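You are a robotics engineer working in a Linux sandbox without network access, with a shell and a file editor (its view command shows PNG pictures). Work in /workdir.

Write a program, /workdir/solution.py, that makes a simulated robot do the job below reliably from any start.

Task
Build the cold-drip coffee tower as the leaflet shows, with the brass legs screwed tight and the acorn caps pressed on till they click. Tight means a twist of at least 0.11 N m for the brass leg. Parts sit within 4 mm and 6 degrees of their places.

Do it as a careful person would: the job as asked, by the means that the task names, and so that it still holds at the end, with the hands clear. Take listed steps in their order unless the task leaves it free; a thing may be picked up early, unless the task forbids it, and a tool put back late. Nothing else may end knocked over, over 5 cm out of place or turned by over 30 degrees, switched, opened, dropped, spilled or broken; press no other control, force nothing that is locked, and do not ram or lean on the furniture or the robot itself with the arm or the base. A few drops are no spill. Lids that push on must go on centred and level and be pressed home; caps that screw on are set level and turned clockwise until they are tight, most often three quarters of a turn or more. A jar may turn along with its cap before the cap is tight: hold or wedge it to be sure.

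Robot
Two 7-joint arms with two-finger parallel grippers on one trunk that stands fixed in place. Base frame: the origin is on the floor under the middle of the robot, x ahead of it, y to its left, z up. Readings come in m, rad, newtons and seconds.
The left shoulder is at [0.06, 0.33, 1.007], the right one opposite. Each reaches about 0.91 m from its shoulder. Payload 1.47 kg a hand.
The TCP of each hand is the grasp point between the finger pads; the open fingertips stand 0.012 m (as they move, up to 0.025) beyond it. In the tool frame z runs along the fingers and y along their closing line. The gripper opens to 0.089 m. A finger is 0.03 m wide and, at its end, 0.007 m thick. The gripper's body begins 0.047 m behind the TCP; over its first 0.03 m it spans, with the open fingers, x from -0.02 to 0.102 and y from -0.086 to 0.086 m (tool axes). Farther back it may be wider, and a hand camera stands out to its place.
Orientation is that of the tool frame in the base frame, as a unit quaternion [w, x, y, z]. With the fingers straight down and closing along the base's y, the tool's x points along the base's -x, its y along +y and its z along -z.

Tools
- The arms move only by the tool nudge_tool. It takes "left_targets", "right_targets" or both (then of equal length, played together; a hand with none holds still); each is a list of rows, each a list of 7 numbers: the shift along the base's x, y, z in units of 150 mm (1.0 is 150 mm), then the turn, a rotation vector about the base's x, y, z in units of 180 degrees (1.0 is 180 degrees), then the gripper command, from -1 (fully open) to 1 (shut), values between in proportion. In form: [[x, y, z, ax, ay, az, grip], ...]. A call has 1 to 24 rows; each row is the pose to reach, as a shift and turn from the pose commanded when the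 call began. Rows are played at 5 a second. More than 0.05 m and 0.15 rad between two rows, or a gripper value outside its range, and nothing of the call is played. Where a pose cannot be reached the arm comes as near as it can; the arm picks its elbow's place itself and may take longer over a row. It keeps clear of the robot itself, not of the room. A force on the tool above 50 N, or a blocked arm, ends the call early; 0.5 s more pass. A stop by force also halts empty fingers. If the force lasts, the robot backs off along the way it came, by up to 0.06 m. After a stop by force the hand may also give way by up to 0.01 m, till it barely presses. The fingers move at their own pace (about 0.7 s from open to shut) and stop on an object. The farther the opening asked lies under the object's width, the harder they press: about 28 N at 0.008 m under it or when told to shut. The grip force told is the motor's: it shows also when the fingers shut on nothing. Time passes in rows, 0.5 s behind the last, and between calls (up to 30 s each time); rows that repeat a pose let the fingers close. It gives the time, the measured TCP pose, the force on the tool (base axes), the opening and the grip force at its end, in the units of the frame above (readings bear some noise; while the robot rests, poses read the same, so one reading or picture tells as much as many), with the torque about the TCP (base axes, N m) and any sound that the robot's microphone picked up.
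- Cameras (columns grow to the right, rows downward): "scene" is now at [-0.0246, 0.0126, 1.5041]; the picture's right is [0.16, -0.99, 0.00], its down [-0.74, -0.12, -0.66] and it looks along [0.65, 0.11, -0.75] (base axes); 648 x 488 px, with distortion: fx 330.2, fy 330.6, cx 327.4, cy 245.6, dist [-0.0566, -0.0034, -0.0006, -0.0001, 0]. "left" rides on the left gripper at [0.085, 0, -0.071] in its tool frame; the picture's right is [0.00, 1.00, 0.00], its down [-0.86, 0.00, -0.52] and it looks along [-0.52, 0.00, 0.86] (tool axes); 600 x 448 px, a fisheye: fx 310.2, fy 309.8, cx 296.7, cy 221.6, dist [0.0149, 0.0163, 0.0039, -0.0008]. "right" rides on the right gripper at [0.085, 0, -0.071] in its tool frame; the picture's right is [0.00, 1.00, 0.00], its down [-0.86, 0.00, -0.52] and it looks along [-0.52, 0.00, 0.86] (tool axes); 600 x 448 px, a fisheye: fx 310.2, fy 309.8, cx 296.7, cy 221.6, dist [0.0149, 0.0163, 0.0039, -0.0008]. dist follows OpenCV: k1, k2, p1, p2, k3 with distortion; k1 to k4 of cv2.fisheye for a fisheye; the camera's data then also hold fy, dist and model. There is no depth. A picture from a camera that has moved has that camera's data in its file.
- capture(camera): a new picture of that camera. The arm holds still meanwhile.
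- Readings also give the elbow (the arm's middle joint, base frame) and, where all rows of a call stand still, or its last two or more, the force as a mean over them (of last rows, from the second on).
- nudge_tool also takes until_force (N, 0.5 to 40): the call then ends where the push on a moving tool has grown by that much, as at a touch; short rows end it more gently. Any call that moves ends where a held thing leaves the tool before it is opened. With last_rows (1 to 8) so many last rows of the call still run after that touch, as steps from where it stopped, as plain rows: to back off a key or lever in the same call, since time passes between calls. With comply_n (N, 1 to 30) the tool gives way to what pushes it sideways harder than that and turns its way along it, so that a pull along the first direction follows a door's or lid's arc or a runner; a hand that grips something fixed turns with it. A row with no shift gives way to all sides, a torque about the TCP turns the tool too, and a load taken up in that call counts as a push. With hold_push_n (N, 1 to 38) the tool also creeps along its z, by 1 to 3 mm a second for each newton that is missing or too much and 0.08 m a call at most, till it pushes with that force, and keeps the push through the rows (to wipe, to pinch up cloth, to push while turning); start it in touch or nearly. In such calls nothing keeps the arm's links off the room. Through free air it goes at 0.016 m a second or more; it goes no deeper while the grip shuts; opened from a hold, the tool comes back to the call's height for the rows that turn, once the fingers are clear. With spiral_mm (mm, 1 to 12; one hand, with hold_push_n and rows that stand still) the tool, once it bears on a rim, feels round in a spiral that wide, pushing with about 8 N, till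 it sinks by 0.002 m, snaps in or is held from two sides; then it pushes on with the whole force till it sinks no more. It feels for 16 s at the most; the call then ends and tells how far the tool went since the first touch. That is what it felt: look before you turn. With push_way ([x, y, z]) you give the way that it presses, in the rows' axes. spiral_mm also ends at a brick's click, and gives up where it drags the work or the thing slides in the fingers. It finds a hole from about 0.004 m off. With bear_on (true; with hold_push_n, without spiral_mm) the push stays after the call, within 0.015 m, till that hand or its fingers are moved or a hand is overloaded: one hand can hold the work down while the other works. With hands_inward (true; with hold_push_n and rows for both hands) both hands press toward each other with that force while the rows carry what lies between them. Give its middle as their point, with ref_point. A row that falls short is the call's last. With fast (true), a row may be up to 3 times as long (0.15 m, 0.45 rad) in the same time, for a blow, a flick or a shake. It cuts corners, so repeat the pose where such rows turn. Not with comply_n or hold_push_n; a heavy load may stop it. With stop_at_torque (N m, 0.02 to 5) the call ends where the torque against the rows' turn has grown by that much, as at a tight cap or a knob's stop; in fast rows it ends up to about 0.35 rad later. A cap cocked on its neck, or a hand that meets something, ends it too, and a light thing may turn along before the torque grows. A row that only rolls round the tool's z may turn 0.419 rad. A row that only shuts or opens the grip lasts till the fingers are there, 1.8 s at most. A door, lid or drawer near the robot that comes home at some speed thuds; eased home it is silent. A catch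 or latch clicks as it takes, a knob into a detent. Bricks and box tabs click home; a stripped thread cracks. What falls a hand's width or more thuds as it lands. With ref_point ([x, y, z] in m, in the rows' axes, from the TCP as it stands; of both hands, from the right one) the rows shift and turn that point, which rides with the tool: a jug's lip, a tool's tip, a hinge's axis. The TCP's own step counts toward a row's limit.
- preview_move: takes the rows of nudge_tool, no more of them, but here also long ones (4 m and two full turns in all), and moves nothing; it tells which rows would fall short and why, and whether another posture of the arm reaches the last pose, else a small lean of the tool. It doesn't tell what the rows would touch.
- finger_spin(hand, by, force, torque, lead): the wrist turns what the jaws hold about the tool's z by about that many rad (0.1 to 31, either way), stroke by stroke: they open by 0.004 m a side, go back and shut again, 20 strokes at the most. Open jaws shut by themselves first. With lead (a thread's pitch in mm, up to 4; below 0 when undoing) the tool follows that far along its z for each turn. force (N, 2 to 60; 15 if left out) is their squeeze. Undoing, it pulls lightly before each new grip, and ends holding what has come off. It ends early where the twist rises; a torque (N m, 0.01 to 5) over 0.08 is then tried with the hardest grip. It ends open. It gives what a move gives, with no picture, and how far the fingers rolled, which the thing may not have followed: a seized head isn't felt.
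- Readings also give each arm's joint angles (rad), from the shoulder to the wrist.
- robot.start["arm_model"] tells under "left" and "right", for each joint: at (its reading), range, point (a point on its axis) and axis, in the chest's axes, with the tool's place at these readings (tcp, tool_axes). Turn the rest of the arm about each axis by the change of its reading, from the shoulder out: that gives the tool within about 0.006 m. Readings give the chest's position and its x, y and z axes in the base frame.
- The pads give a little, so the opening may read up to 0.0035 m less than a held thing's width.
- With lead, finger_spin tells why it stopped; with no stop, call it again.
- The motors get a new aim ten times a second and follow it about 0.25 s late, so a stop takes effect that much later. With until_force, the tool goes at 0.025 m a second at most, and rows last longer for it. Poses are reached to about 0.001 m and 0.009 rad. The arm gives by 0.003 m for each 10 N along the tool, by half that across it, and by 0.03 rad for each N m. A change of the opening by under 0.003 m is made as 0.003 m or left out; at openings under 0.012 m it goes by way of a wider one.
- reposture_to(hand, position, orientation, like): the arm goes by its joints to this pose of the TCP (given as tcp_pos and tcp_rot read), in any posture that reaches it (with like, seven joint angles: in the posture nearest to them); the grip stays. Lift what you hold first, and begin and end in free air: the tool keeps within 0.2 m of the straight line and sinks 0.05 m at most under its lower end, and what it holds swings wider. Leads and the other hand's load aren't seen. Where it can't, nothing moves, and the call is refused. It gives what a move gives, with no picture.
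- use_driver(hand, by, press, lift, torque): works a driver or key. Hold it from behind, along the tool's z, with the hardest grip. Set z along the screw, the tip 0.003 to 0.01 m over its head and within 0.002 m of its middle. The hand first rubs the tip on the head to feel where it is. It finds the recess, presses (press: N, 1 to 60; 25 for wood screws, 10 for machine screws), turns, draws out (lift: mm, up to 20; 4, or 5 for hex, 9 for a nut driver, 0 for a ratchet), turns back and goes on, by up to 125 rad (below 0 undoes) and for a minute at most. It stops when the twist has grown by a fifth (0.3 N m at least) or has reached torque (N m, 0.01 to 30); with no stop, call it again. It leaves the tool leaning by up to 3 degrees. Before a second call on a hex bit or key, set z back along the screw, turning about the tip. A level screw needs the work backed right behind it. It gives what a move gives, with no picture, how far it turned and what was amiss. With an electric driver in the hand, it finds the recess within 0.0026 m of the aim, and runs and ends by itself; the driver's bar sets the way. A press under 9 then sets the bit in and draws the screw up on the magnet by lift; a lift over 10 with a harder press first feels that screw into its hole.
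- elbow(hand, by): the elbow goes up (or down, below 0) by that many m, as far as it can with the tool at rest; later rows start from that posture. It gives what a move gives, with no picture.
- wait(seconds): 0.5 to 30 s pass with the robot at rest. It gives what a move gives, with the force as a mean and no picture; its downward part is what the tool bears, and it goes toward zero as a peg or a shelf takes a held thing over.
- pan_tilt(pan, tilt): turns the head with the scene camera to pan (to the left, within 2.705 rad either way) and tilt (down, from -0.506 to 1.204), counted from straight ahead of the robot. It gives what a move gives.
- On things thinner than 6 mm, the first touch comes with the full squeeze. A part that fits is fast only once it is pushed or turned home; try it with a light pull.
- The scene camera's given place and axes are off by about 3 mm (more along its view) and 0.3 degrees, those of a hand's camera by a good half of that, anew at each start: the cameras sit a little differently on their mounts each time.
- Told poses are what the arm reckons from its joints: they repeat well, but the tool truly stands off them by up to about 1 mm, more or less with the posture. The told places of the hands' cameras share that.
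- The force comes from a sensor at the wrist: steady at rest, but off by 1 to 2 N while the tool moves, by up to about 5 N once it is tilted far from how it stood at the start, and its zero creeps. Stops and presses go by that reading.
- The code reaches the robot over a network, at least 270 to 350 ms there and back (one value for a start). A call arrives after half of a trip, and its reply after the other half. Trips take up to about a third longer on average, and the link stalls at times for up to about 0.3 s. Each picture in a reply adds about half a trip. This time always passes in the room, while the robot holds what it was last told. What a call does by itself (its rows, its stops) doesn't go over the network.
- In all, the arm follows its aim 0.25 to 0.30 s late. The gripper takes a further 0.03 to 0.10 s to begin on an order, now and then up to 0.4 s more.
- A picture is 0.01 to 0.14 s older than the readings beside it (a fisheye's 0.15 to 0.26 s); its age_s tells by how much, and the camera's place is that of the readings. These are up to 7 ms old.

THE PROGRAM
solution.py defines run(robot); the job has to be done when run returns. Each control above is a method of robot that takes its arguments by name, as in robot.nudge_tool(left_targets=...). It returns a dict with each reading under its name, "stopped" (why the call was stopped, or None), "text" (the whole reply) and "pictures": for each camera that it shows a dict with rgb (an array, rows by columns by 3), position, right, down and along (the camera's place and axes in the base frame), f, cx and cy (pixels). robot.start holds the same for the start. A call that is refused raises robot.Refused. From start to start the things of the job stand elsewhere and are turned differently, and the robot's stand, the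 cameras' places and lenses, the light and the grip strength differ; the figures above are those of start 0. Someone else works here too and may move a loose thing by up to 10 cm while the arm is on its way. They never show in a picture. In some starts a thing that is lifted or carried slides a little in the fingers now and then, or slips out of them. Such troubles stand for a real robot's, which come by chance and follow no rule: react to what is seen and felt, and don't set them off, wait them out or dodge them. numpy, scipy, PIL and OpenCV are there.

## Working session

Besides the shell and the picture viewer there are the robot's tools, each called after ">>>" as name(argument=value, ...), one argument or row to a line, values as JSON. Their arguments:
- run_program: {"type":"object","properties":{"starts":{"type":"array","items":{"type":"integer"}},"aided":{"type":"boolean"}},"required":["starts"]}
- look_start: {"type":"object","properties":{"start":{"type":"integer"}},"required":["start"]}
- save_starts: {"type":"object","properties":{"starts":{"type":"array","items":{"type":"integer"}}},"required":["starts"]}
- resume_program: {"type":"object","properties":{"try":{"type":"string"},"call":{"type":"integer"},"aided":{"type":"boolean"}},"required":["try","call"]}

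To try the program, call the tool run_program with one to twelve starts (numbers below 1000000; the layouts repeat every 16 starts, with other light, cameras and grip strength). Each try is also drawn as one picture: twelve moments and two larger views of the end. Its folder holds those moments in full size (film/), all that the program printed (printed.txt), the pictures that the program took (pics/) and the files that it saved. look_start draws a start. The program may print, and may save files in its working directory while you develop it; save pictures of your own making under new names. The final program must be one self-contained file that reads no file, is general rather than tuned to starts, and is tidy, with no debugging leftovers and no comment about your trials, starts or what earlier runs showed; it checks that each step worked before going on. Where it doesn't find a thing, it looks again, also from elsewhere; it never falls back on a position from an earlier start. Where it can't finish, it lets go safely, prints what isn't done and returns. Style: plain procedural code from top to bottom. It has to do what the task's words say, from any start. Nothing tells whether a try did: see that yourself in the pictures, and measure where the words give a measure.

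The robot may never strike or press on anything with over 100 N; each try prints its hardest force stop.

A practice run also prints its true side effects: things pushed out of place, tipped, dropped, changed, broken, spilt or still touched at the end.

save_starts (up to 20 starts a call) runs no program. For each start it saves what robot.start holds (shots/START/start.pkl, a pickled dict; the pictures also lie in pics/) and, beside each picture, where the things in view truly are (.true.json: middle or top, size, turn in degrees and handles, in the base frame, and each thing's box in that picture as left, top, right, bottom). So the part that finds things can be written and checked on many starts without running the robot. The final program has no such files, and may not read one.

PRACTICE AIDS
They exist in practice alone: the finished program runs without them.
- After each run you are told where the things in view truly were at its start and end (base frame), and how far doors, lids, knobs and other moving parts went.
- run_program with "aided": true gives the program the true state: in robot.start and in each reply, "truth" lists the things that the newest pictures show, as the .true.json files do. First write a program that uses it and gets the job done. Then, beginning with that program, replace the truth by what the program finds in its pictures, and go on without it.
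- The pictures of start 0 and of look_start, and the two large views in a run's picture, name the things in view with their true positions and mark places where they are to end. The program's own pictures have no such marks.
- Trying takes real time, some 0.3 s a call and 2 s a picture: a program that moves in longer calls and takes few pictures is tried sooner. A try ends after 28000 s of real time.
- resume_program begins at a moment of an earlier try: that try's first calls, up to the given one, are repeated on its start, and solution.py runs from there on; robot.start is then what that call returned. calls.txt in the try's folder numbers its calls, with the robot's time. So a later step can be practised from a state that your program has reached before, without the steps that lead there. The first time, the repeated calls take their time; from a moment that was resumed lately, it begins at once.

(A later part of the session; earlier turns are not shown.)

```bash
cd /workdir && ls && wc -l src/*.py solution.py && cat dev/build.py && ls runs 2>/dev/null | tail -5
```

```text
dev
pics
runs
shots
solution.py
src
start0
v
    94 src/a_cam.py
   176 src/b1_vis.py
   224 src/b2_parts.py
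   187 src/c_arm.py
   144 src/d_plan.py
   456 src/e_handle.py
   291 src/f_steps.py
  1549 solution.py
  3121 total
import sys, glob, pickle
s = '\n\n'.join(open(f).read().rstrip('\n') + '\n' for f in sorted(glob.glob('/workdir/src/*.py'))) + open('/workdir/dev/proxy.py').read()
args = sys.argv[1:]
if args and args[0][0].isdigit():
    st = pickle.load(open(f'/workdir/runs/{args[0]}/saves.pkl', 'rb'))[args[1]]
    s += f"RESUME = '{pickle.dumps(st).hex()}'\n"; print('resume at call', st['n']); args = args[2:]
s += '\n'.join(args) + '\n'
open('/workdir/solution.py', 'w').write(s); compile(s, 'solution.py', 'exec')
037_start6
038_start1
038_start12
038_start3
038_start4
```

```bash
cd /workdir && cat src/e_handle.py
```

```text
# ---------------------------------------------------------------- handling

def look_at(arm, world, xy, z, turn=0.0, tilt=0.3):
    go(arm, world, over(arm, xy, z, turn, tilt))
    return look(arm)


def middle_of(part, place):
    return on_axis(place, part['height'] / 2)


def taken(world, place, thing):
    """Whether the base, another loose thing or a like one stands at a place."""
    others = [other for other in world['things']
              if other['part'] is BASE or other['part'] is thing['part'] or not other['built']]
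    return any(aside(place[None], solid_of(other))[0] < 0 and abs(other['place'][2] - place[2]) < 0.015
               for other in others if other is not thing)


def could_lie(world, place, thing):
    """Whether a fallen thing at a place would be above the table and not inside another thing."""
    part, middle = thing['part'], middle_of(thing['part'], place)
    return min(place[2], on_axis(place, part['height'])[2]) > TABLE - 0.005 and all(
        np.linalg.norm(middle_of(other['part'], other['place']) - middle) > 0.015
        for other in world['things'] if other is not thing)


def look_closer(arm, world, thing, place):
    """Searches a small spot for a fallen thing from near by; its place and match."""
    part, middle = thing['part'], middle_of(thing['part'], place)
    views = [look_at(arm, world, middle[:2] + [-0.06, y], middle[2] + 0.14) for y in (0.06, -0.06)]
    found = find_askew(views, part, np.array([*middle[:2], hull_points(part, place)[:, 2].min() - 0.005]), 0.035)
    found.append(track_askew(views, part, place))
    dbg('closer', [(round(score, 2), np.round((middle_of(part, other) - middle) * 1000), round(np.degrees(np.linalg.norm(other[4:])))) for other, score in best_first(found)[:1]], TRUTH6(part, best_first(found)[0][0]))
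    return best_first(item for item in found if could_lie(world, item[0], thing))[:1]


def hunt(arm, world, thing):
    """Looks for a loose thing, standing or fallen, from more and more sides until it is found."""
    part, around = thing['part'], thing['place']
    if is_askew(around):
        around = np.array([*middle_of(part, around)[:2], TRAY, 0])
    height = max(1.0, around[2] + 0.17)
    floors = {TRAY, TABLE, *(deck[3] for deck in decks(world) if apart(deck[0], around) < 0.15)}
    perches = {around[2], part['level']} - floors
    views = [look_at(arm, world, around[:2] - [0.03, 0], height)]
    for x, y, radius in ((-0.09, 0.08, 0.125), (-0.09, -0.08, 0.2), (0.04, 0, 0.28)):
        views = views[-2:] + [look_at(arm, world, around[:2] + [x, y], height)]
        found = best_first(item for level in floors | perches
                           for item in find(views, part, np.array([*around[:2], level, 0]), radius, 5)
                           if (level in perches or has_footing(world, item[0])) and not taken(world, item[0], thing))
        standing = found[0][1] if found else 0
        dbg('hunt', part['name'], standing, found and found[0][0])
        if standing < SURE_MATCH and part is not BASE:
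            fallen = best_first(item for level in floors if level == TRAY or level > TRAY + 0.05
                                for item in find_askew(views, part, np.array([*around[:2], level]), radius)
                                if could_lie(world, item[0], thing))
            dbg('hunt askew', fallen and (fallen[0][1], fallen[0][0], TRUTH6(part, fallen[0][0])))
            if fallen and fallen[0][1] > max(GOOD_MATCH, standing + 0.06):
                found = look_closer(arm, world, thing, fallen[0][0])
        if found and found[0][1] > GOOD_MATCH + 0.06:
            thing.update(place=found[0][0], hunted=True)
            return
    raise Unfinished(f"the {part['name']} cannot be found")


def gripping(arm, part):
    return abs(arm['gap'] - part['width']) < 0.005


def grasp(arm, world, thing, pose):
    """Shuts the jaws on a thing in a planned pose; False if the thing is not where it was."""
    part = thing['part']
    offset, turn = attitude(thing['place']).inv().apply(pose[:3] - thing['place'][:3]), pose[3] - thing['place'][3]

    def sighted(views):
        if is_askew(thing['place']):
            place, score = track_askew(views, part, thing['place'])
            dbg('sighted', part['name'], (place - thing['place']) * 1000, score, TRUTH6(part, place))
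        else:
            place, _ = track(views, part, thing['place'])
            score = match(views[-1:], part['model'], place)[0]
            dbg('sighted', part['name'], (place - thing['place']) * 1000, score, TRUTH(part, place))
        if score < (WEAK_MATCH if thing.get('hunted') else GOOD_MATCH):
            return False
        thing['place'] = place
        pose[:4] = *(place[:3] + attitude(place).apply(offset)), place[3] + turn
        return True

    pose = pose.copy()
    arm['opening'] = part['opening']
    hover = solid_of(thing)[3] + 0.02 + tip_depth(part['width'], pose[4]) - pose[2]
    go(arm, world, pose + [0, 0, hover, 0, 0])
    views = [look(arm)]
    if not sighted(views):
        return False
    settle(arm, np.array([*pose[:2], arm['goal'][2], pose[3], arm['tilt']]))
    touched = feel(arm, pose, force=3, step=0.005)
    height = arm['position'][2] + 0.001 if touched else pose[2]
    if height < pose[2] + 0.004:
        travel(arm, [np.array([*pose[:2], height, *pose[3:]])], rest=1)
        if sighted(views + [look(arm)]):
            settle(arm, np.array([*pose[:2], height, *pose[3:]]))
            jaws(arm, 0.0)
            if gripping(arm, part):
                return True
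            jaws(arm, part['opening'])
    travel(arm, [leaning(arm, shifted(arm, z=hover))], step=0.01)
    return False


def hand_heading(arm):
    y = arm['rotation'].as_matrix()[:, 1]
    return arm['heading'] + wrap(np.arctan2(y[0], -y[1]) - arm['heading'])


def held_place(arm, hold):
    """The place of a thing in the hand. A hold is its [x, y, z, yaw] counted from the TCP and the
    heading, and then the hand's tilt at which it is upright."""
    heading = hand_heading(arm)
    return np.array([*(arm['position'][:2] + turned(hold, heading)), arm['position'][2] + hold[2], heading + hold[3]])


def note_hold(arm, thing, hold):
    """Books a thing as held; its load is given room to sag."""
    hull, to_tool = hull_points(thing['part'], hold), aim(0, hold[4]).inv()
    arm.update(held=thing, hold=hold, hull=to_tool.apply(hull), load=to_tool.apply([*hull, *(hull - 0.02 * UP)]))


def drop_hold(arm):
    arm.update(held=None, load=np.zeros((0, 3)))


def seen_hold(arm):
    """Looks how the held thing sits in the fingers, in case it has slid."""
    part, view = arm['held']['part'], look(arm)
    model, turn = part.get('held', part['model']), 0.01 * ('half' in part)

    def scene(hold):
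        level = aim(hand_heading(arm), hold[4]) * arm['rotation'].inv()
        position = arm['position'] + level.apply(view['position'] - arm['position'])
        return [({**view, 'position': position, 'axes': level.apply(view['axes'])}, model, held_place(arm, hold))]

    def merit(hold):
        (levelled, _, place), = scene(hold)
        return match([levelled], model, place)[0]

    def pixel(hold):
        return outline(*scene(hold)[0])[0][0].mean(0)

    kept = fit_edges(scene, arm['hold'], (0.0005, 0.0007, 0.0005, turn, 0.003))
    ahead, up = np.meshgrid(np.arange(-0.008, 0.008, 0.0007),
                            np.arange(0.003, max(-0.035, part['tip'] - part['height']), -0.0007))
    holds = kept + np.outer(ahead, [1, 0, 0, 0, 0]) + np.outer(up, [0, 0, 1, 0, 0])
    scores = match([scene(kept)[0][0]], model, [held_place(arm, hold) for hold in holds], blur=1.0)
    slid = holds[np.argmax(scores - 25 * abs(ahead.ravel()) - 3 * abs(up.ravel()))]
    slid = fit_edges(scene, slid, (0.001, 0.0007, 0.001, turn, 0.015))
    dbg('hold', part['name'], (kept - arm['hold']) * 1000, merit(kept), (slid - arm['hold']) * 1000, merit(slid),
        TRUTH(part, held_place(arm, kept), arm['heading']))
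    clearly_better = merit(slid) > max(GOOD_MATCH, merit(kept) + min(0.5 * merit(kept), 0.2))
    has_slid = clearly_better and apart(pixel(slid), pixel(kept)) > 2.5
    if has_slid: dbg('NOTE slid', apart(pixel(slid), pixel(kept)))
    return slid if has_slid else kept


def lift(arm, thing):
    """Draws the gripped thing straight up; one that sinks far in the fingers is set back."""
    start, heading, place = pose_of(arm), hand_heading(arm), thing['place']
    upright = arm['tilt'] + lean_towards(place, heading)
    offset = (aim(0, upright) * aim(heading, arm['tilt']).inv()).apply(place[:3] - arm['position'])
    hold = np.array([*offset, place[3] - heading, upright])
    hold[1] *= 'half' in thing['part']
    note_hold(arm, thing, hold)
    arm['heard'] = ''
    travel(arm, [leaning(arm, shifted(arm, z=0.04))], step=0.008, rest=2)
    watched = not (thing.get('set back') or is_askew(place))
    if not gripping(arm, thing['part']) or (watched and seen_hold(arm)[2] < hold[2] - 0.01):
        dbg('NOTE set back')
        if arm['gap'] > 0.003:
            feel(arm, start, step=0.003)
        thing['set back'] = True
        raise Slipped


def seat_place(part, host, corner):
    x, y, _, yaw = host['place']
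    return np.array([*(turned((0, 0) if corner is None else CORNERS[corner], yaw) + [x, y]), part['seat'], yaw])


def move_tower(world, old, new):
    """Moves everything built along with one of its parts."""
    old = old.copy()
    turn = wrap(new[3] - old[3], np.pi)
    for thing in world['things']:
        if thing['built']:
            x, y, z, yaw = thing['place']
            thing['place'] = np.array([*(new[:2] + turned([x, y] - old[:2], turn)), z, yaw + turn])


def laden(world, host):
    """The host's part, its model joined by those of the things that were built after it."""
    built = [thing for thing in world['things'] if thing['built']]
    rank = [thing is host for thing in built].index(True)
    after = [thing for thing in built[rank + 1:] if thing['part'] is not FILTER]
    models = [placed(thing['part']['model'], turned(thing['place'] - host['place'], -host['place'][3]),
                     thing['place'][2] - host['place'][2]) for thing in after]
    whole = {**host['part'], 'model': np.vstack([host['part'].get('fitted', host['part']['model']), *models])}
    for model, thing in zip(models, after):
        if apart(thing['place'], host['place']) < 0.01:
            whole['core'] = model
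    return whole


def sight_tower(world, view, host):
    """Corrects the tower's place by the part that is to carry the next one; False if it is not seen."""
    part = laden(world, host)
    place, score = track([view], part, host['place'])
    if score < GOOD_MATCH:
        other, better = find([view], part, host['place'], 0.11)[0]
        if better > score + 0.05:
            place, score = (other if 'half' in part else np.append(other[:3], place[3])), better
    dbg('tower', part['name'], (place - host['place']) * 1000, score, TRUTH(host['part'], place))
    if score >= FAIR_MATCH:
        move_tower(world, host['place'], place)
    return score >= FAIR_MATCH


def sight_seat(arm, world, part, host, corner, pose):
    """Measures a seat from close by, with the hand turned as it will be when it sets the part."""
    def view_from(xy, z):
        go(arm, world, [*xy, z, *pose[3:]])
        view = look(arm)
        return masked(view, arm['position'] + arm['rotation'].apply(arm['load'])) if arm['held'] else view

    top = host['place'][2] + host['part']['height']
    for turn, rise in ((0.0, 0.1), (0.8, 0.13), (-0.8, 0.16)):
        view = view_from(host['place'][:2] - 0.065 * direction(pose[3] + turn), top + rise)
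        if sight_tower(world, view, host):
            break
    else:
        raise Unfinished(f"the seat of the {part['name']} cannot be seen")
    seat = seat_place(part, host, corner)
    if 'half' in part:
        pins = at_corners(pin_top(part['depth']))
        seat, _ = refine([view], pins, seat, (0.0005, 0.0005, 0, 0.005), reaches=(3, 2, 1.5))
    elif part is POST or part is CAP:
        view = view_from(seat[:2] - 0.025 * direction(pose[3]), top + 0.06)
        pin_foot = np.array([*seat[:2], host['place'][2], 0])
        pin_foot, _ = refine([view], pin_top(host['part']['depth']), pin_foot, (0.001, 0.001, 0, 0), reaches=(5, 3, 2))
        seat[:2] = pin_foot[:2]
    return seat


def seating_pose(arm, seat, heading):
    """The pose, turned about to the heading, that puts the held thing upright on its seat."""
    hold = arm['hold']
    if 'half' in arm['held']['part']:
        heading += wrap(seat[3] - hold[3] - heading, np.pi)
    return np.array([*(seat[:2] - turned(hold, heading)), seat[2] - hold[2], heading, hold[4]])


def set_down(arm, world, seat, heading):
    """Lowers the held thing onto its seat, feeling for the opening if need be; True if it went home."""
    thing = arm['held']
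    part = thing['part']
    above = np.array([0, 0, part['depth'] + 0.012, 0, 0])
    go(arm, world, seating_pose(arm, seat, heading) + above)
    if not gripping(arm, part):
        raise Slipped
    note_hold(arm, thing, seen_hold(arm))
    home = seating_pose(arm, seat, heading)
    bottom = home - [0, 0, part['slack'] + 0.005, 0, 0]

    def excess():
        return arm['position'][2] - home[2]

    if not feel(arm, home + above, step=0.005):
        travel(arm, [home + above], rest=1)
        if not feel(arm, home + above / 2, step=0.004) and not feel(arm, bottom):
            return False
    dbg('over seat', (arm['position'] - home[:3]) * 1000)
    if excess() > part['slack']:
        feel(arm, bottom - [0, 0, 0.008, 0, 0], force=9)
        dbg('NOTE pushed', (arm['position'] - home[:3]) * 1000)
    if excess() > part['slack']:
        follow(arm, [pose_of(arm)], rest=2, hold_push_n=8, spiral_mm=4, push_way=[0, 0, -1])
        feel(arm, shifted(arm, z=bottom[2] - arm['goal'][2]))
        dbg('after spiral', (arm['position'] - home[:3]) * 1000)
    return abs(excess()) <= part['slack']


def let_go(arm, part):
    jaws(arm, part['opening'])
    drop_hold(arm)


def tray_poses(arm, world, turns, tilt):
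    """Poses in which the held thing rests well inside a tray, round about where it was stored."""
    poses = []
    for spot in grid_around(arm['held']['stock'], 0.24, 0.02):
        if beside_trays(world, spot) < -0.035 - arm['held']['part']['radius']:
            for heading in bearing(arm, spot) + np.array(turns):
                hull = aim(heading, tilt).apply(arm['hull'])
                poses.append(np.array([*(spot[:2] - hull[:, :2].mean(0)), TRAY - hull[:, 2].min(), heading, tilt]))
    return poses


def resting_tilt(part, upright):
    """The tilt nearest to upright at which the hand can set a part down without lying on the tray itself."""
    return float(np.clip(upright, -0.3, 1.27 if part['height'] > 0.07 else 1.15))


def put_aside(arm, world, lying=False):
    """Sets the held thing down by feel and lets go: a shelf or the tank on its holder, others on a free spot."""
    thing, upright = arm['held'], arm['hold'][4]
    part, stock = thing['part'], thing['stock']
    if lying:
        poses = tray_poses(arm, world, (0,) if upright > 0 else (1.6, -1.6), upright - np.sign(upright) * np.pi / 2)
    elif 'half' in part or (part is TANK and abs(upright) < 1.4):
        poses = [seating_pose(arm, stock, bearing(arm, stock) + turn) for turn in (0, 0.5, -0.5)]
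    else:
        poses = tray_poses(arm, world, (0, 0.5, -0.5), resting_tilt(part, upright))
    points, columns = np.vstack([hand_points(part['opening']), arm['hull']]), solids(world, thing)
    pose = min(poses, key=lambda pose: crowding(points, pose, columns) + 0.02 * apart(pose, stock)
               + (not in_reach(arm, pose + [0, 0, 0.04, 0, 0])))
    dbg('NOTE aside', pose, thing['stock'], crowding(points, pose, columns), len(poses))
    go(arm, world, pose + [0, 0, 0.03, 0, 0])
    if not feel(arm, pose + [0, 0, 0.012, 0, 0], force=3, step=0.004):
        feel(arm, pose - [0, 0, 0.015, 0, 0], force=3)
    dbg('NOTE down', (arm['position'] - pose[:3]) * 1000)
    middle = arm['position'] + arm['rotation'].apply(arm['hull'].mean(0))
    thing['place'] = np.array([*middle[:2], *stock[2:]])
    let_go(arm, part)
    if pose[4] > 0.8:
        park(arm, world)


def askew_grips(arm, part, place):
    """Ways to hold a part that has fallen, as (pose, whether the hand can then set it upright)."""
    length, across, axis = attitude(place).as_matrix().T
    if 'half' in part:
        reach = (part['half'][1] - part['width'] / 2) * across
        tips = [place[:3] + side * reach + (0.002 - abs(across[2]) * part['width'] / 2) * UP for side in (1, -1)]
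        headings = np.arctan2(length[1], length[0]) + np.array([0, np.pi])
    else:
        shares = (1, 0.6, 0.3) if part['radius'] < 0.01 else (1,)
        tips = [on_axis(place, share * part['waist']) - min(0.012, part['width'] / 2 - 0.002) * UP for share in shares]
        headings = np.arctan2(axis[1], axis[0]) + np.arange(16) * np.pi / 8
        headings = headings[abs(axis[:2] @ direction(headings + np.pi / 2)) < 0.12]
    ways = []
    for tip in tips:
        for heading in bearing(arm, tip) + wrap(headings - bearing(arm, tip)):
            lean = lean_towards(place, heading)
            for tilt in {0.0, 0.25, 0.5, float(np.clip(-lean, -0.15 if part is CAP else -0.3, 0.7))}:
                xy = tip[:2] - fingertip(part['width']) * np.sin(tilt) * direction(heading)
                stands = 'half' in part or (
                    tip is tips[0] and abs(resting_tilt(part, tilt + lean) - tilt - lean) < part['sway'])
                if stands or abs(lean) > TOPPLED:
                    ways.append((np.array([*xy, tip[2] + tip_depth(part['width'], tilt), heading, tilt]), stands))
    return ways


def stand_up(arm, world, thing):
    """Takes a thing that has fallen and sets it down upright; one that cannot be gripped for that is only
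    laid somewhere handier. After a failed grip the next best one is tried."""
    part, place = thing['part'], thing['place']
    points, columns = hand_points(part['opening']), solids(world, thing)

    def cost(way):
        pose, stands = way
        turn, upright = abs(pose[3] - bearing(arm, pose)), abs(pose[4] + lean_towards(place, pose[3]))
        awkward = turn > 2.8 or not in_reach(arm, pose + [0, 0, 0.04, 0, 0])
        return crowding(points, pose, columns) + (0.03 * upright if stands else 0.09 + 0.02 * abs(pose[4])) + (
            0.002 * turn + awkward)

    ways = sorted((way for way in askew_grips(arm, part, place) if cost(way) < 0.35), key=cost)
    dbg('NOTE askew', [(np.round(way[0], 3).tolist(), way[1], round(cost(way), 3)) for way in ways[:4]])
    if not ways:
        raise Unfinished(f"the fallen {part['name']} cannot be gripped")
    pose, stands = ways[thing['fumbles'] % len(ways)]
    if grasp(arm, world, thing, pose):
        lift(arm, thing)
        put_aside(arm, world, lying=not stands)
    else:
        thing['fumbles'] += 1


def seated(arm, world, thing, seat, host, corner):
    """Backs off from a thing that was let go, and looks whether it stands on its seat, which may
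    have been pushed along. A tight leg and a cap that has clicked are known to."""
    part = thing['part']
    thing.update(place=seat.copy(), built=part is LEG or thing['clicked'])
    go(arm, world, shifted(arm, z=part['height'] - part['tip'] + 0.02))
    view = look(arm)
    place, score = track([view], {**part, 'model': part.get('fitted', part['model'])}, seat, radius=0.01)
    dbg('seated', part['name'], (place - seat) * 1000, score, TRUTH(part, place))
    if apart(place, seat) >= 0.0038 and sight_tower(world, view, host):
        seat = seat_place(part, host, corner)
        dbg('NOTE resighted', (place - seat) * 1000)
    if not thing['built'] and score > FAIR_MATCH and apart(place, seat) < 0.0038:
        thing.update(place=place, built=True)
    if thing['built']:
        world['things'].sort(key=lambda other: other is thing)
    return thing['built']


def carry_home(arm, world, seat, host, corner, pose):
    """Sets the held thing on its seat, at a second go after a new look; the seat, or None if that fails."""
    part = arm['held']['part']
    for second in (False, True):
        if second:
            seat = sight_seat(arm, world, part, host, corner, pose)
        if set_down(arm, world, seat, pose[3]) and not DEV['refuse'](part):
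            return seat
        dbg('NOTE not home')
        travel(arm, [leaning(arm, shifted(arm, z=part['depth'] + 0.02))], step=0.005)
    return None


def fit(arm, world, thing, host, corner=None, fasten=None):
    """Takes a thing to its seat on the host, fastens it there and checks it.
    After each mishap the thing is looked for anew, and the work is taken up from there."""
    part, seat = thing['part'], None
    for attempt in range(9):
        if attempt:
            hunt(arm, world, thing)
        arm['opening'] = part['opening']
        try:
            if is_askew(thing['place']):
                stand_up(arm, world, thing)
                continue
            take, put = plan_carry(arm, world, thing, seat_place(part, host, corner))
            if seat is None:
                seat = sight_seat(arm, world, part, host, corner, put)
            if not grasp(arm, world, thing, take):
                continue
            lift(arm, thing)
            if DEV['topple'](arm, world, thing, put): continue
            seat = carry_home(arm, world, seat, host, corner, put)
            if seat is None:
                put_aside(arm, world)
                continue
        except Slipped:
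            dbg('SLIPPED')
            let_go(arm, part)
            thing['place'] = np.array([*arm['position'][:2], *thing['stock'][2:]])
            continue
        if fasten:
            fasten(arm, world, thing, seat)
        else:
            let_go(arm, part)
        thing['clicked'] = part is CAP and 'snap' in arm['heard']
        if seated(arm, world, thing, seat, host, corner):
            return
        seat = None
    raise Unfinished(f"the {part['name']} could not be fitted")
```

```bash
cd /workdir && cat src/f_steps.py
```

```text
# ------------------------------------------------------------------- steps

def things_of(world, part, built):
    return [thing for thing in world['things'] if thing['part'] is part and thing['built'] == built]


def find_workplace(left, right, world):
    """Clears the head's view, then finds both trays and the base between them."""
    for arm in (left, right):
        park(arm, world)
    robot = left['robot']
    for pan, tilt in ((0.0, 0.8), (0.35, 0.9), (-0.35, 0.9), (0.0, 0.6)):
        robot.pan_tilt(pan=pan, tilt=tilt)
        trays = find_trays(prepare(robot.capture(camera='scene')['pictures']['scene']))
        if len(trays) == 2:
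            break
    else:
        raise Unfinished('the trays cannot be found')
    world['trays'] = trays
    world['fixtures'] = [box_solid(corners, TRAY + LEG['height']) for corners in trays]
    base = new_thing(BASE, np.array([*np.mean(trays, (0, 1)), TABLE, 0]))
    hunt(left, world, base)
    world['things'].append(base)


def working_place(left, right, world, base):
    """A place for the base at the front of the gap between the trays, where both hands reach it."""
    front = np.mean([min(sorted(corners, key=lambda corner: corner[0])[:2], key=lambda corner: side * corner[1])
                     for corners, side in zip(world['trays'], (1, -1))], 0)
    middle = np.array([front[0] + 0.1, front[1], *base['place'][2:]])

    def cost(place):
        stretch = max(apart(place, left['shoulder']) - 0.61, apart(place, right['shoulder']) - 0.65, 0)
        return apart(place, middle) + 5 * stretch + 50 * max(0, 0.025 - beside_trays(world, hull_points(BASE, place)))

    return min((place for place in grid_around(middle, 0.06, 0.005) if place[0] > front[0] + 0.072), key=cost)[:2]


def draw_base_near(left, right, world):
    """Slides the base by its ring to its working place."""
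    base, = things_of(world, BASE, True)
    goal = working_place(left, right, world, base)
    dbg('goal', goal)
    for _ in range(6):
        left['opening'] = 0.0
        if not sight_tower(world, look_at(left, world, base['place'], 0.90, tilt=0), base):
            hunt(left, world, base)
            continue
        if apart(base['place'], goal) < 0.015:
            return
        before, way = base['place'], goal - base['place'][:2]
        along = way / np.linalg.norm(way)
        pose = leaning(left, over(left, before[:2] + 0.015 * along, 0.815))
        go(left, world, pose)
        if feel(left, pose, step=0.005) or not sight_tower(world, look(left), base):
            continue
        if apart(base['place'], before) > 0.005:
            continue
        if feel(left, shifted(left, z=TABLE + 0.019 + tip_depth(0, pose[4]) - pose[2]), force=3):
            follow(left, [shifted(left, *(way + 0.009 * along))], step=0.0025, hold_push_n=6)
            follow(left, [shifted(left, *(-0.005 * along))])
            base['place'] = before + [*way, 0, 0]
        travel(left, [shifted(left, z=0.03)], step=0.01)
    raise Unfinished('the base cannot be drawn near')


def survey(arm, world, tray, wanted):
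    """Calibrates a hand's camera on the base and finds the wanted (part, count) things in its tray."""
    base, = things_of(world, BASE, True)
    if things_of(world, wanted[0][0], False):
        return
    arm['opening'] = FULL_OPENING
    reach = min(apart(base['place'], arm['shoulder']), 0.675)
    xy = arm['shoulder'][:2] + reach * direction(bearing(arm, base['place']))
    views = [look_at(arm, world, xy, z, turn, 0) for turn, z in ((-2.3, 0.95), (-0.8, 0.87), (0.8, 0.95), (2.3, 0.87))]
    if not sight_tower(world, views[2], base):
        raise Unfinished('the base is not where it was left')
    arm['mount'] = fit_mount(views, [(BASE, base['place'])], arm['mount'], (12, 8, 5, 3, 2))
    views = [remounted(view, arm['mount']) for view in views]
    known = [(BASE, track(views, BASE, base['place'])[0])]
    go(arm, world, over(arm, xy, 0.95), rest=0)
    corners, sights = world['trays'][tray], []
    for stands in (((0.06, 0), (-0.05, 0), (-0.16, 0)), ((-0.15, 0.09), (0, 0.09), (0, -0.09), (-0.15, -0.09))):
        sights += [look_at(arm, world, corners.mean(0) + shift, 1.0) for shift in stands]
        found = [(part, place) for part, count in wanted
                 for place, score in find(sights, part, np.array([*corners.mean(0), part['level'], 0]), 0.22, count)
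                 if score > GOOD_MATCH + 0.05]
        if len(found) == sum(count for _, count in wanted):
            break
    else:
        raise Unfinished('not all parts can be found')
    arm['mount'] = fit_mount(views + sights, known + found, arm['mount'], (4, 3, 2, 1.5))
    sights = [remounted(view, arm['mount']) for view in sights]
    world['things'] += [new_thing(part, track(sights, part, place)[0]) for part, place in found]
    dbg('mount', arm['mount'] * 1000)
    for thing in world['things']: dbg(thing['part']['name'], thing['place'], TRUTH(thing['part'], thing['place']))
    rims = [box_solid(np.array([a, b, b, a]), TRAY + 0.012) for a, b in zip(corners, np.roll(corners, 1, 0))]
    sockets = [(place, np.zeros(2), 0.019, TRAY + 0.03) for part, place in found if part is LEG or part is POST]
    world['fixtures'][tray] = box_solid(corners, TRAY)
    world['fixtures'] += rims + sockets


def find_left_parts(left, right, world):
    survey(left, world, 0, [(LEG, 4), (WIDE, 1), (NARROW, 1)])
    park(left, world)


def find_right_parts(left, right, world):
    survey(right, world, 1, [(POST, 4), (CAP, 4), (CARAFE, 1), (CUP, 1), (FILTER, 1), (TANK, 1), (LID, 1)])
    park(right, world)


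def borne_twist(arm):
    """Grips the leg between the open jaws and turns on a little; the greatest twist that it bears."""
    idle, most = arm['twist'], 0.0
    jaws(arm, 0.0)
    for _ in range(15):
        follow(arm, [shifted(arm, heading=-0.02)], turn=0.01, rest=3)
        most = max(most, arm['twist'] - idle)
        if most > 0.155:
            break
    jaws(arm, LEG['opening'])
    dbg('NOTE twist', most, _)
    return most


def screw_tight(arm, world, thing, seat):
    """Screws down the leg that the hand has set on its stud."""
    if arm['tilt'] > 0.03:
        let_go(arm, LEG)
        thing.update(place=seat.copy(), hunted=True)
        height = seat[2] + LEG['tip'] + tip_depth(LEG['width'], 0)
        if not any(grasp(arm, world, thing, over(arm, thing['place'], height, turn)) for turn in (0, 0.7, -0.7)):
            raise Unfinished('a brass leg cannot be taken for screwing')
    drop_hold(arm)
    rolled = 0.0
    for _ in range(5):
        note(arm, arm['robot'].finger_spin(hand=arm['name'], by=30, force=15, torque=0.17, lead=1.0))
        accept_pose(arm)
        rolled += sum(abs(float(line.split()[2])) for line in arm['text'].splitlines()
                      if line.startswith('fingers rolled:'))
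        if 'twist' in arm['text'] and borne_twist(arm) > 0.125 and rolled > 20:
            break
    else:
        raise Unfinished('a brass leg does not tighten')
    dbg('rolled', rolled)
    seat[2] = TABLE + 0.024
    thing.update(place=seat.copy(), built=True)
    travel(arm, [over(arm, arm['goal'], arm['goal'][2])])


def press_home(arm, world, cap, turn):
    """Pushes a cap straight down with the shut fingertips, ever harder, until it clicks.
    A hand that has to lean bears on the cap's apex with their low edge, so as not to cock it."""
    arm['opening'] = 0.0
    above, heading = cap['place'][:3] + 0.04 * UP, bearing(arm, cap['place']) + turn
    for tilt in (0, *np.arange(0.25, 0.8, 0.05)):
        pose = np.array([*(above - aim(heading, tilt).apply([-0.0145 * (tilt > 0), 0, fingertip(0)])), heading, tilt])
        if in_reach(arm, pose):
            break
    go(arm, world, pose)
    arm['heard'], idle = '', arm['force']
    if feel(arm, pose - [0, 0, 0.028, 0, 0]):
        dbg('cap touch', (arm['position'] - pose[:3]) * 1000 + [0, 0, 20])
        for _ in range(16):
            push = arm['force'] - idle
            if 'snap' in arm['heard'] or push[2] > 41:
                break
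            if not follow(arm, [shifted(arm, *(0.0005 * push[:2]), -0.0035)], step=0.002, rest=1):
                break
    cap['clicked'] = 'snap' in arm['heard']
    follow(arm, [pose], step=0.01)


def fit_four(arm, world, part, host, fasten=None):
    """Fits four like parts, the farthest first."""
    host, = things_of(world, host, True)
    for corner in sorted(range(4), key=lambda i: -apart(seat_place(part, host, i), arm['shoulder'])):
        if any(apart(thing['place'], seat_place(part, host, corner)) < 0.01 for thing in things_of(world, part, True)):
            continue
        stock = sorted(things_of(world, part, False), key=lambda thing: apart(thing['place'], arm['shoulder']))
        DEV['save'](f"{part['name'][-3:]}{len(stock)}", world)
        fit(arm, world, stock[0 if part is LEG else -1], host, corner, fasten)


def fit_one(arm, world, part, host):
    for thing in things_of(world, part, False):
        fit(arm, world, thing, things_of(world, host, True)[0])


def screw_legs(left, right, world):
    fit_four(left, world, LEG, BASE, screw_tight)
    park(left, world)


def set_carafe(left, right, world):
    fit_one(right, world, CARAFE, BASE)
    park(right, world)


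def lay_wide_shelf(left, right, world):
    fit_one(left, world, WIDE, BASE)
    park(left, world)


def set_cup(left, right, world):
    fit_one(right, world, CUP, WIDE)


def set_filter(left, right, world):
    fit_one(right, world, FILTER, CUP)


def set_posts(left, right, world):
    fit_four(right, world, POST, WIDE)
    park(right, world)


def lay_narrow_shelf(left, right, world):
    fit_one(left, world, NARROW, WIDE)
    park(left, world)


def press_caps(left, right, world):
    fit_four(right, world, CAP, NARROW)
    DEV['save']('press', world)
    for arm, other in ((right, left), (left, right)):
        for cap in things_of(world, CAP, True):
            nearer = apart(cap['place'], arm['shoulder']) <= apart(cap['place'], other['shoulder'])
            for turn in (0, 0.4, -0.4):
                if nearer and not cap['clicked']:
                    press_home(arm, world, cap, turn)
        park(arm, world)
    if not all(cap['clicked'] for cap in things_of(world, CAP, True)):
        raise Unfinished('an acorn cap does not click')


def set_tank(left, right, world):
    fit_one(right, world, TANK, NARROW)


def set_lid(left, right, world):
    fit_one(right, world, LID, TANK)
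    park(right, world)


STEPS = [find_workplace, draw_base_near, find_left_parts, find_right_parts, screw_legs, set_carafe, lay_wide_shelf,
         set_cup, set_filter, set_posts, lay_narrow_shelf, press_caps, set_tank, set_lid]


def clear_hand(arm, world):
    """Puts down what the hand holds, opens it and takes it out of the way, as far as it can."""
    try:
        if arm['held']:
            put_aside(arm, world)
        elif arm['gap'] > 0.003:
            jaws(arm, min(FULL_OPENING, arm['gap'] + 0.015))
        park(arm, world)
    except (Unfinished, arm['robot'].Refused) as problem:
        print(f"The {arm['name']} hand stays where it is: {problem}.")
        if arm['gap'] < 0.003:
            drop_hold(arm)


def carry_out(step, left, right, world):
    """Does a step, afresh with cleared hands after a hindered move; True if it got done."""
    for _ in range(3):
        try:
            step(left, right, world)
            return True
        except (Unfinished, left['robot'].Refused) as problem:
            print(f'Stopped: {problem}.')
            dbg('Unfinished:', problem)
            for arm in sorted((left, right), key=lambda arm: arm['held'] is None):
                clear_hand(arm, world)
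            if not isinstance(problem, Hindered) or left['held'] or right['held']:
                break
    return False


def run(robot):
    left, right = new_arm(robot, 'left'), new_arm(robot, 'right')
    world = {'things': [], 'fixtures': [], 'trays': []}
    first = DEV['load'](left, right, world)
    for number, step in enumerate(STEPS):
        if number < first: continue
        DEV['step'] = number; DEV['save'](step.__name__, world)
        if not carry_out(step, left, right, world):
            print('Not done:', ', '.join(rest.__name__.replace('_', ' ') for rest in STEPS[number:]))
            return
    print('The tower is built.')
```

```bash
cd /workdir && cat src/c_arm.py src/d_plan.py
```

```text
# ------------------------------------------------------------------ moving

FULL_OPENING = 0.089
CAMERA_PLACE = np.array([0.085, 0, -0.071])
CAMERA_AXES = np.array([[0, 1, 0], [-0.8561, 0, -0.5168], [-0.5168, 0, 0.8561]])


class Unfinished(Exception):
    """A step of the job that cannot be completed."""


class Hindered(Unfinished):
    """A move through free air did not get to its end."""


class Slipped(Hindered):
    """The held part has left its place in the fingers."""

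    def __str__(self):
        return 'a part slipped in the fingers'


def aim(heading, tilt=0.0):
    """Fingers down and the camera towards the heading; the tilt swings the fingertips that way."""
    return Rotation.from_euler('xyz', [np.pi, -tilt, heading])


def bearing(arm, point):
    return float(np.arctan2(point[1] - arm['shoulder'][1], point[0] - arm['shoulder'][0]))


def fingertip(gap):
    """How far the fingertips stand beyond the TCP."""
    return np.sqrt(0.055 ** 2 - (gap / 2 - 0.009) ** 2) - 0.030


def tip_depth(gap, tilt):
    """How far the lowest corner of the fingers hangs below the TCP."""
    return fingertip(gap) * np.cos(tilt) + 0.015 * abs(np.sin(tilt))


def hand_boxes(gap):
    """Fingers, knuckles, links, body, camera and wrist as (low corner, high corner) in tool axes."""
    tip, y = fingertip(gap), gap / 2
    half = [([-0.015, y, tip - 0.04], [0.015, y + 0.011, tip]),
            ([-0.018, y + 0.003, tip - 0.075], [0.018, y + 0.026, tip - 0.036]),
            ([-0.018, min(y + 0.006, 0.022), -0.09], [0.018, max(0.06, y + 0.04), tip - 0.068])]
    other = [([a[0], -b[1], a[2]], [b[0], -a[1], b[2]]) for a, b in half]
    return half + other + [([-0.021, -0.05, -0.08], [0.037, 0.05, -0.047]),
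                           ([-0.038, -0.062, -0.205], [0.038, 0.062, -0.077]),
                           ([0.06, -0.024, -0.1], [0.103, 0.024, -0.05]),
                           ([-0.12, -0.06, -0.29], [0.045, 0.06, -0.21])]


def in_reach(arm, pose):
    axis = aim(*pose[3:]).apply(UP)
    to_shoulder = arm['shoulder'] - (pose[:3] - 0.247 * axis)
    along = to_shoulder @ axis
    return np.hypot(along, np.linalg.norm(to_shoulder - along * axis) - 0.076) < 0.630


def leaning(arm, pose):
    """The pose with just enough tilt to be in reach; where tilt alone will not do, turned to face ahead."""
    for heading in np.linspace(pose[3], bearing(arm, pose), 4):
        for tilt in np.arange(pose[4], max(1.0, pose[4] + 0.01), 0.02):
            if in_reach(arm, np.array([*pose[:3], heading, tilt])):
                return np.array([*pose[:3], heading, tilt])
    raise Unfinished(f"the {arm['name']} arm cannot reach {np.round(pose[:3], 2)}")


def new_arm(robot, name):
    side = 1 if name == 'left' else -1
    arm = {'robot': robot, 'name': name, 'side': side, 'shoulder': np.array([0.06, 0.33 * side, 1.007]),
           'mount': np.zeros(6), 'opening': FULL_OPENING, 'held': None, 'load': np.zeros((0, 3)),
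           'heard': ''}
    note(arm, robot.start)
    accept_pose(arm)
    arm['usual joints'] = arm['joints']
    return arm


def note(arm, reply):
    name = arm['name']
    arm.update(position=np.array(reply[name + '_tcp_pos']),
               rotation=Rotation.from_quat(np.roll(reply[name + '_tcp_rot'], -1)),
               force=np.array(reply[name + '_contact_force']), twist=reply[name + '_wrist_torque'][2],
               gap=reply[name + '_finger_gap'], joints=list(reply[name + '_joint angles']),
               stopped=reply.get('stopped'), text=reply.get('text', ''))
    arm['heard'] += ''.join(line for line in arm['text'].splitlines() if line.startswith('heard'))


def accept_pose(arm):
    """Takes the measured pose as the commanded one. The heading counts the wrist's whole turn."""
    x, y, z = arm['rotation'].as_matrix().T
    rough = bearing(arm, arm['position']) + arm['side'] * arm['joints'][6]
    heading = rough + wrap(np.arctan2(y[0], -y[1]) - rough)
    arm.update(goal=arm['position'], goal_rotation=arm['rotation'], heading=heading,
               tilt=float(np.arctan2(x[2], -z[2])))


def play(arm, poses, **options):
    """One call of nudge_tool with a row for each pose; True if it ran to its end."""
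    grip = float(np.clip(1 - 2 * arm['opening'] / FULL_OPENING, -1, 1))
    rows = [[*((pose[:3] - arm['goal']) / 0.15).tolist(),
             *((aim(*pose[3:]) * arm['goal_rotation'].inv()).as_rotvec() / np.pi).tolist(), grip]
            for pose in poses]
    note(arm, arm['robot'].nudge_tool(**{arm['name'] + '_targets': rows}, **options))
    last = poses[-1]
    arm.update(goal=last[:3], goal_rotation=aim(*last[3:]), heading=last[3], tilt=last[4])
    complete = not arm['stopped'] and 'out of reach' not in arm['text']
    if not complete or 'hold_push_n' in options:
        accept_pose(arm)
    return complete


def pose_of(arm):
    return np.array([*arm['goal'], arm['heading'], arm['tilt']])


def follow(arm, poses, step=0.04, turn=0.14, rest=0, **options):
    """Moves in straight lines through (x, y, z, heading, tilt) poses; True if it got to the last."""
    rows, start = [], pose_of(arm)
    for end in poses:
        way = end - start
        count = int(np.ceil(max(np.linalg.norm(way[:3]) / step, np.linalg.norm(way[3:]) / turn, 1e-6)))
        rows += list(np.linspace(start, end, count + 1)[1:])
        start = end
    rows += [start] * rest
    return all(play(arm, batch, **options) for batch in np.array_split(rows, int(np.ceil(len(rows) / 21))))


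def shifted(arm, x=0.0, y=0.0, z=0.0, heading=0.0):
    return pose_of(arm) + [x, y, z, heading, 0]


def travel(arm, poses, rest=0, **options):
    """A move through free air, after which the readings correct the reckoned command."""
    if not follow(arm, poses, rest=rest, **options):
        if 'left the tool' in arm['text']:
            raise Slipped
        raise Hindered(f"the {arm['name']} arm was stopped: {arm['stopped'] or 'out of reach'}")
    if rest:
        error = arm['position'] - arm['goal']
        lag = (arm['rotation'] * arm['goal_rotation'].inv()).as_rotvec()
        arm['goal'] = arm['goal'] + error * (1.0 if np.linalg.norm(error) > 0.0013 else 0.3)
        arm['goal_rotation'] = Rotation.from_rotvec(0.5 * lag) * arm['goal_rotation']


def settle(arm, pose):
    """Moves to a pose and trims it to within a millimetre."""
    travel(arm, [pose], step=0.02, rest=2)
    if np.linalg.norm(arm['position'] - pose[:3]) > 0.0009:
        travel(arm, [pose], rest=1)


def feel(arm, pose, force=4, step=0.002):
    """Moves gently towards a pose; True if something was touched on the way."""
    touched = not follow(arm, [pose], step=step, until_force=force)
    if touched and 'left the tool' in arm['text']:
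        raise Slipped
    return touched


def jaws(arm, opening):
    arm['opening'] = opening
    follow(arm, [pose_of(arm)])


def masked(view, points):
    """The view without what a convex body with these points hides."""
    hidden = np.zeros(view['clear'].shape, np.uint8)
    cv2.fillConvexPoly(hidden, cv2.convexHull(project(view, points).astype(np.int32)), 1)
    clear = view['clear'] * (1 - hidden)
    return {**view, 'clear': clear, 'field': view['field'] * clear[..., None]}


def look(arm):
    """A view from the hand's camera, without the hand itself and the lens's dark corners."""
    picture = dict(arm['robot'].capture(camera=arm['name'])['pictures'][arm['name']])
    picture['position'] = arm['position'] + arm['rotation'].apply(CAMERA_PLACE)
    picture['right'], picture['down'], picture['along'] = arm['rotation'].apply(CAMERA_AXES)
    clear = np.zeros(picture['rgb'].shape[:2], np.float32)
    cv2.circle(clear, (int(picture['cx']), int(picture['cy'])), int(1.1 * picture['f']), 1, -1)
    view = remounted(prepare(picture, cv2.erode(clear, np.ones((7, 7)), borderValue=0)), arm['mount'])
    for low, high in hand_boxes(arm['gap'])[:-3]:
        view = masked(view, arm['position'] + arm['rotation'].apply(box_points(low, high, 0.02)))
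    return view
# ------------------------------------------------------------ keeping clear
# A solid is a column on the table: (place, half sizes, rounding radius, z of its top).

def new_thing(part, place):
    return {'part': part, 'place': place, 'stock': place, 'built': part is BASE, 'fumbles': 0}


def solid_of(thing):
    part, place = thing['part'], thing['place']
    if is_askew(place):
        hull = hull_points(part, place)
        return box_solid(cv2.boxPoints(cv2.minAreaRect(hull[:, :2].astype(np.float32))), hull[:, 2].max())
    return place, np.array(part.get('half', (0, 0))), part.get('radius', 0), place[2] + part['height']


def box_solid(corners, top):
    side, end = corners[1] - corners[0], corners[2] - corners[1]
    place = np.array([*corners.mean(0), TABLE, np.arctan2(side[1], side[0])])
    return place, np.array([np.linalg.norm(side), np.linalg.norm(end)]) / 2, 0, top


def solids(world, but=None):
    return world['fixtures'] + [solid_of(thing) for thing in world['things'] if thing is not but]


def aside(points, solid):
    """How far points lie beside a solid."""
    place, half, radius, _ = solid
    local = np.abs(turned((points[:, :2] - place[:2]).T, -place[3]).T) - half
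    return np.linalg.norm(np.maximum(local, 0), axis=1) + np.minimum(local.max(1), 0) - radius


def beside_trays(world, points):
    """How far the nearest of the points lies from the trays; below zero inside one."""
    return min(aside(np.atleast_2d(points), box_solid(corners, TRAY)).min() for corners in world['trays'])


def decks(world):
    """The built plates, as solids that end at the face on which a thing could stand."""
    return [(*solid_of(thing)[:3], thing['place'][2] + thing['part']['deck'])
            for thing in world['things'] if thing['built'] and 'deck' in thing['part']]


def has_footing(world, place):
    """Whether the table, a tray or a plate of the tower lies right under a place."""
    if place[2] in (TABLE, TRAY):
        return beside_trays(world, place) > -0.035 if place[2] == TABLE else beside_trays(world, place) < 0.01
    return any(place[2] == deck[3] and aside(place[None], deck)[0] < 0 for deck in decks(world))


def hand_points(gap):
    return np.vstack([box_points(low, high, 0.014) for low, high in hand_boxes(gap)])


def crowding(points, pose, columns):
    """How much the hand at a pose lacks of a comfortable distance from the solids."""
    points = pose[:3] + aim(*pose[3:]).apply(points)
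    rooms = [np.maximum(aside(points, solid), points[:, 2] - solid[3]).min()
             for solid in columns if apart(solid[0], pose) < 0.35]
    return sum(max(0, 0.012 - room) + 10 * max(0, -room) for room in rooms)


def safe_height(points, pose, columns, margin=0.015):
    """The lowest z of the TCP at which the hand and its load pass over everything."""
    points = aim(*pose[3:]).apply(points) + [*pose[:2], 0]
    height = TRAY + margin - points[:, 2].min()
    for solid in columns:
        near = aside(points, solid) < margin
        if near.any():
            height = max(height, solid[3] + margin - points[near, 2].min())
    return height


def go(arm, world, end, rest=2):
    """Goes over everything in the way to a pose, or to the lowest safe height above it."""
    start, end = pose_of(arm), np.array(end, float)
    points = np.vstack([hand_points(arm['gap']), hand_points(max(arm['opening'], arm['gap'])), arm['load']])
    columns = solids(world, arm['held'])
    count = 2 + int(max(apart(start, end) / 0.03, np.linalg.norm(end[3:] - start[3:]) / 0.13))
    poses = np.linspace(start, end, count)
    need = np.array([safe_height(points, pose, columns) for pose in poses])
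    last = np.append(end[:2], [max(end[2], need[-1]), *end[3:]])
    need = np.max([need, np.r_[need[0], need[:-1]], np.r_[need[1:], need[-1]], poses[:, 2]], 0)
    poses[:, 2] = np.minimum(np.maximum.accumulate(need), np.maximum.accumulate(need[::-1])[::-1])
    travel(arm, [leaning(arm, pose) for pose in [*poses, last]], rest=rest)


def over(arm, xy, z, turn=0.0, tilt=0.0):
    return np.array([xy[0], xy[1], z, bearing(arm, xy) + turn, tilt])


def park(arm, world):
    """Takes the hand out of the way, and there unfolds a wrist that has bent over backwards."""
    pose = over(arm, [0.40, 0.42 * arm['side']], 1.1)
    if arm['joints'][5] < 0:
        go(arm, world, shifted(arm, z=pose[2] - arm['goal'][2]), rest=0)
        go(arm, world, over(arm, pose[:2] + [0.08, 0.03 * arm['side']], pose[2] + 0.05, tilt=arm['tilt']))
        note(arm, arm['robot'].reposture_to(hand=arm['name'], position=pose[:3].tolist(), like=arm['usual joints'],
                                            orientation=np.roll(aim(*pose[3:]).as_quat(), 1).tolist()))
        accept_pose(arm)
    go(arm, world, pose, rest=0)
    arm['usual joints'] = arm['joints']


def grips(arm, part, place, tilt):
    """Ways to hold a part that stands at a place, as (kind, pose); one kind is one hold on the part."""
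    z = place[2] + part['tip'] + tip_depth(part['width'], tilt)
    if 'half' not in part:
        return [(0, over(arm, place, z, turn, tilt)) for turn in np.arange(-8, 9) * 0.2]
    ways = []
    for across in place[3] + np.array([0.5, -0.5]) * np.pi:
        xy = place[:2] - (part['half'][1] - part['width'] / 2) * direction(across)
        for side in (1, -1):
            ways.append((side, over(arm, xy, z, wrap(across + side * np.pi / 2 - bearing(arm, xy)), tilt)))
    return [way for way in ways if tilt == 0 and abs(way[1][3] - bearing(arm, way[1])) < 2.5]


def plan_carry(arm, world, thing, seat):
    """The poses in which to take a thing and to set it on its seat, with the same tilt and hold."""
    part, columns = thing['part'], solids(world, thing)
    points = hand_points(part['opening'])

    def ranked(place, tilt, lift):
        ways = []
        for kind, pose in grips(arm, part, place, tilt):
            if in_reach(arm, pose) and in_reach(arm, pose + [0, 0, lift, 0, 0]):
                turn = abs(pose[3] - bearing(arm, pose))
                ways.append((kind, pose, turn * (0.15 + tilt) + 60 * crowding(points, pose, columns)))
        return ways

    plans = []
    for tilt in np.arange(0, 0.85, 0.05):
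        if plans and tilt > min(plan[0] for plan in plans):
            break
        settings = ranked(seat, tilt, part['depth'] + 0.015)
        plans += [(tilt + cost + more, take, put) for kind, take, cost in ranked(thing['place'], tilt, 0.04)
                  for same, put, more in settings if kind == same]
    if not plans:
        raise Unfinished(f"the {part['name']} or its seat is out of reach")
    cost, take, put = min(plans, key=lambda plan: plan[0])
    dbg('plan', part['name'], cost, 'take', take, 'put', put, 'turns', take[3] - bearing(arm, take), put[3] - bearing(arm, put))
    if cost > 5:
        raise Unfinished(f"there is no room for the hand at the {part['name']}")
    return take, put
```

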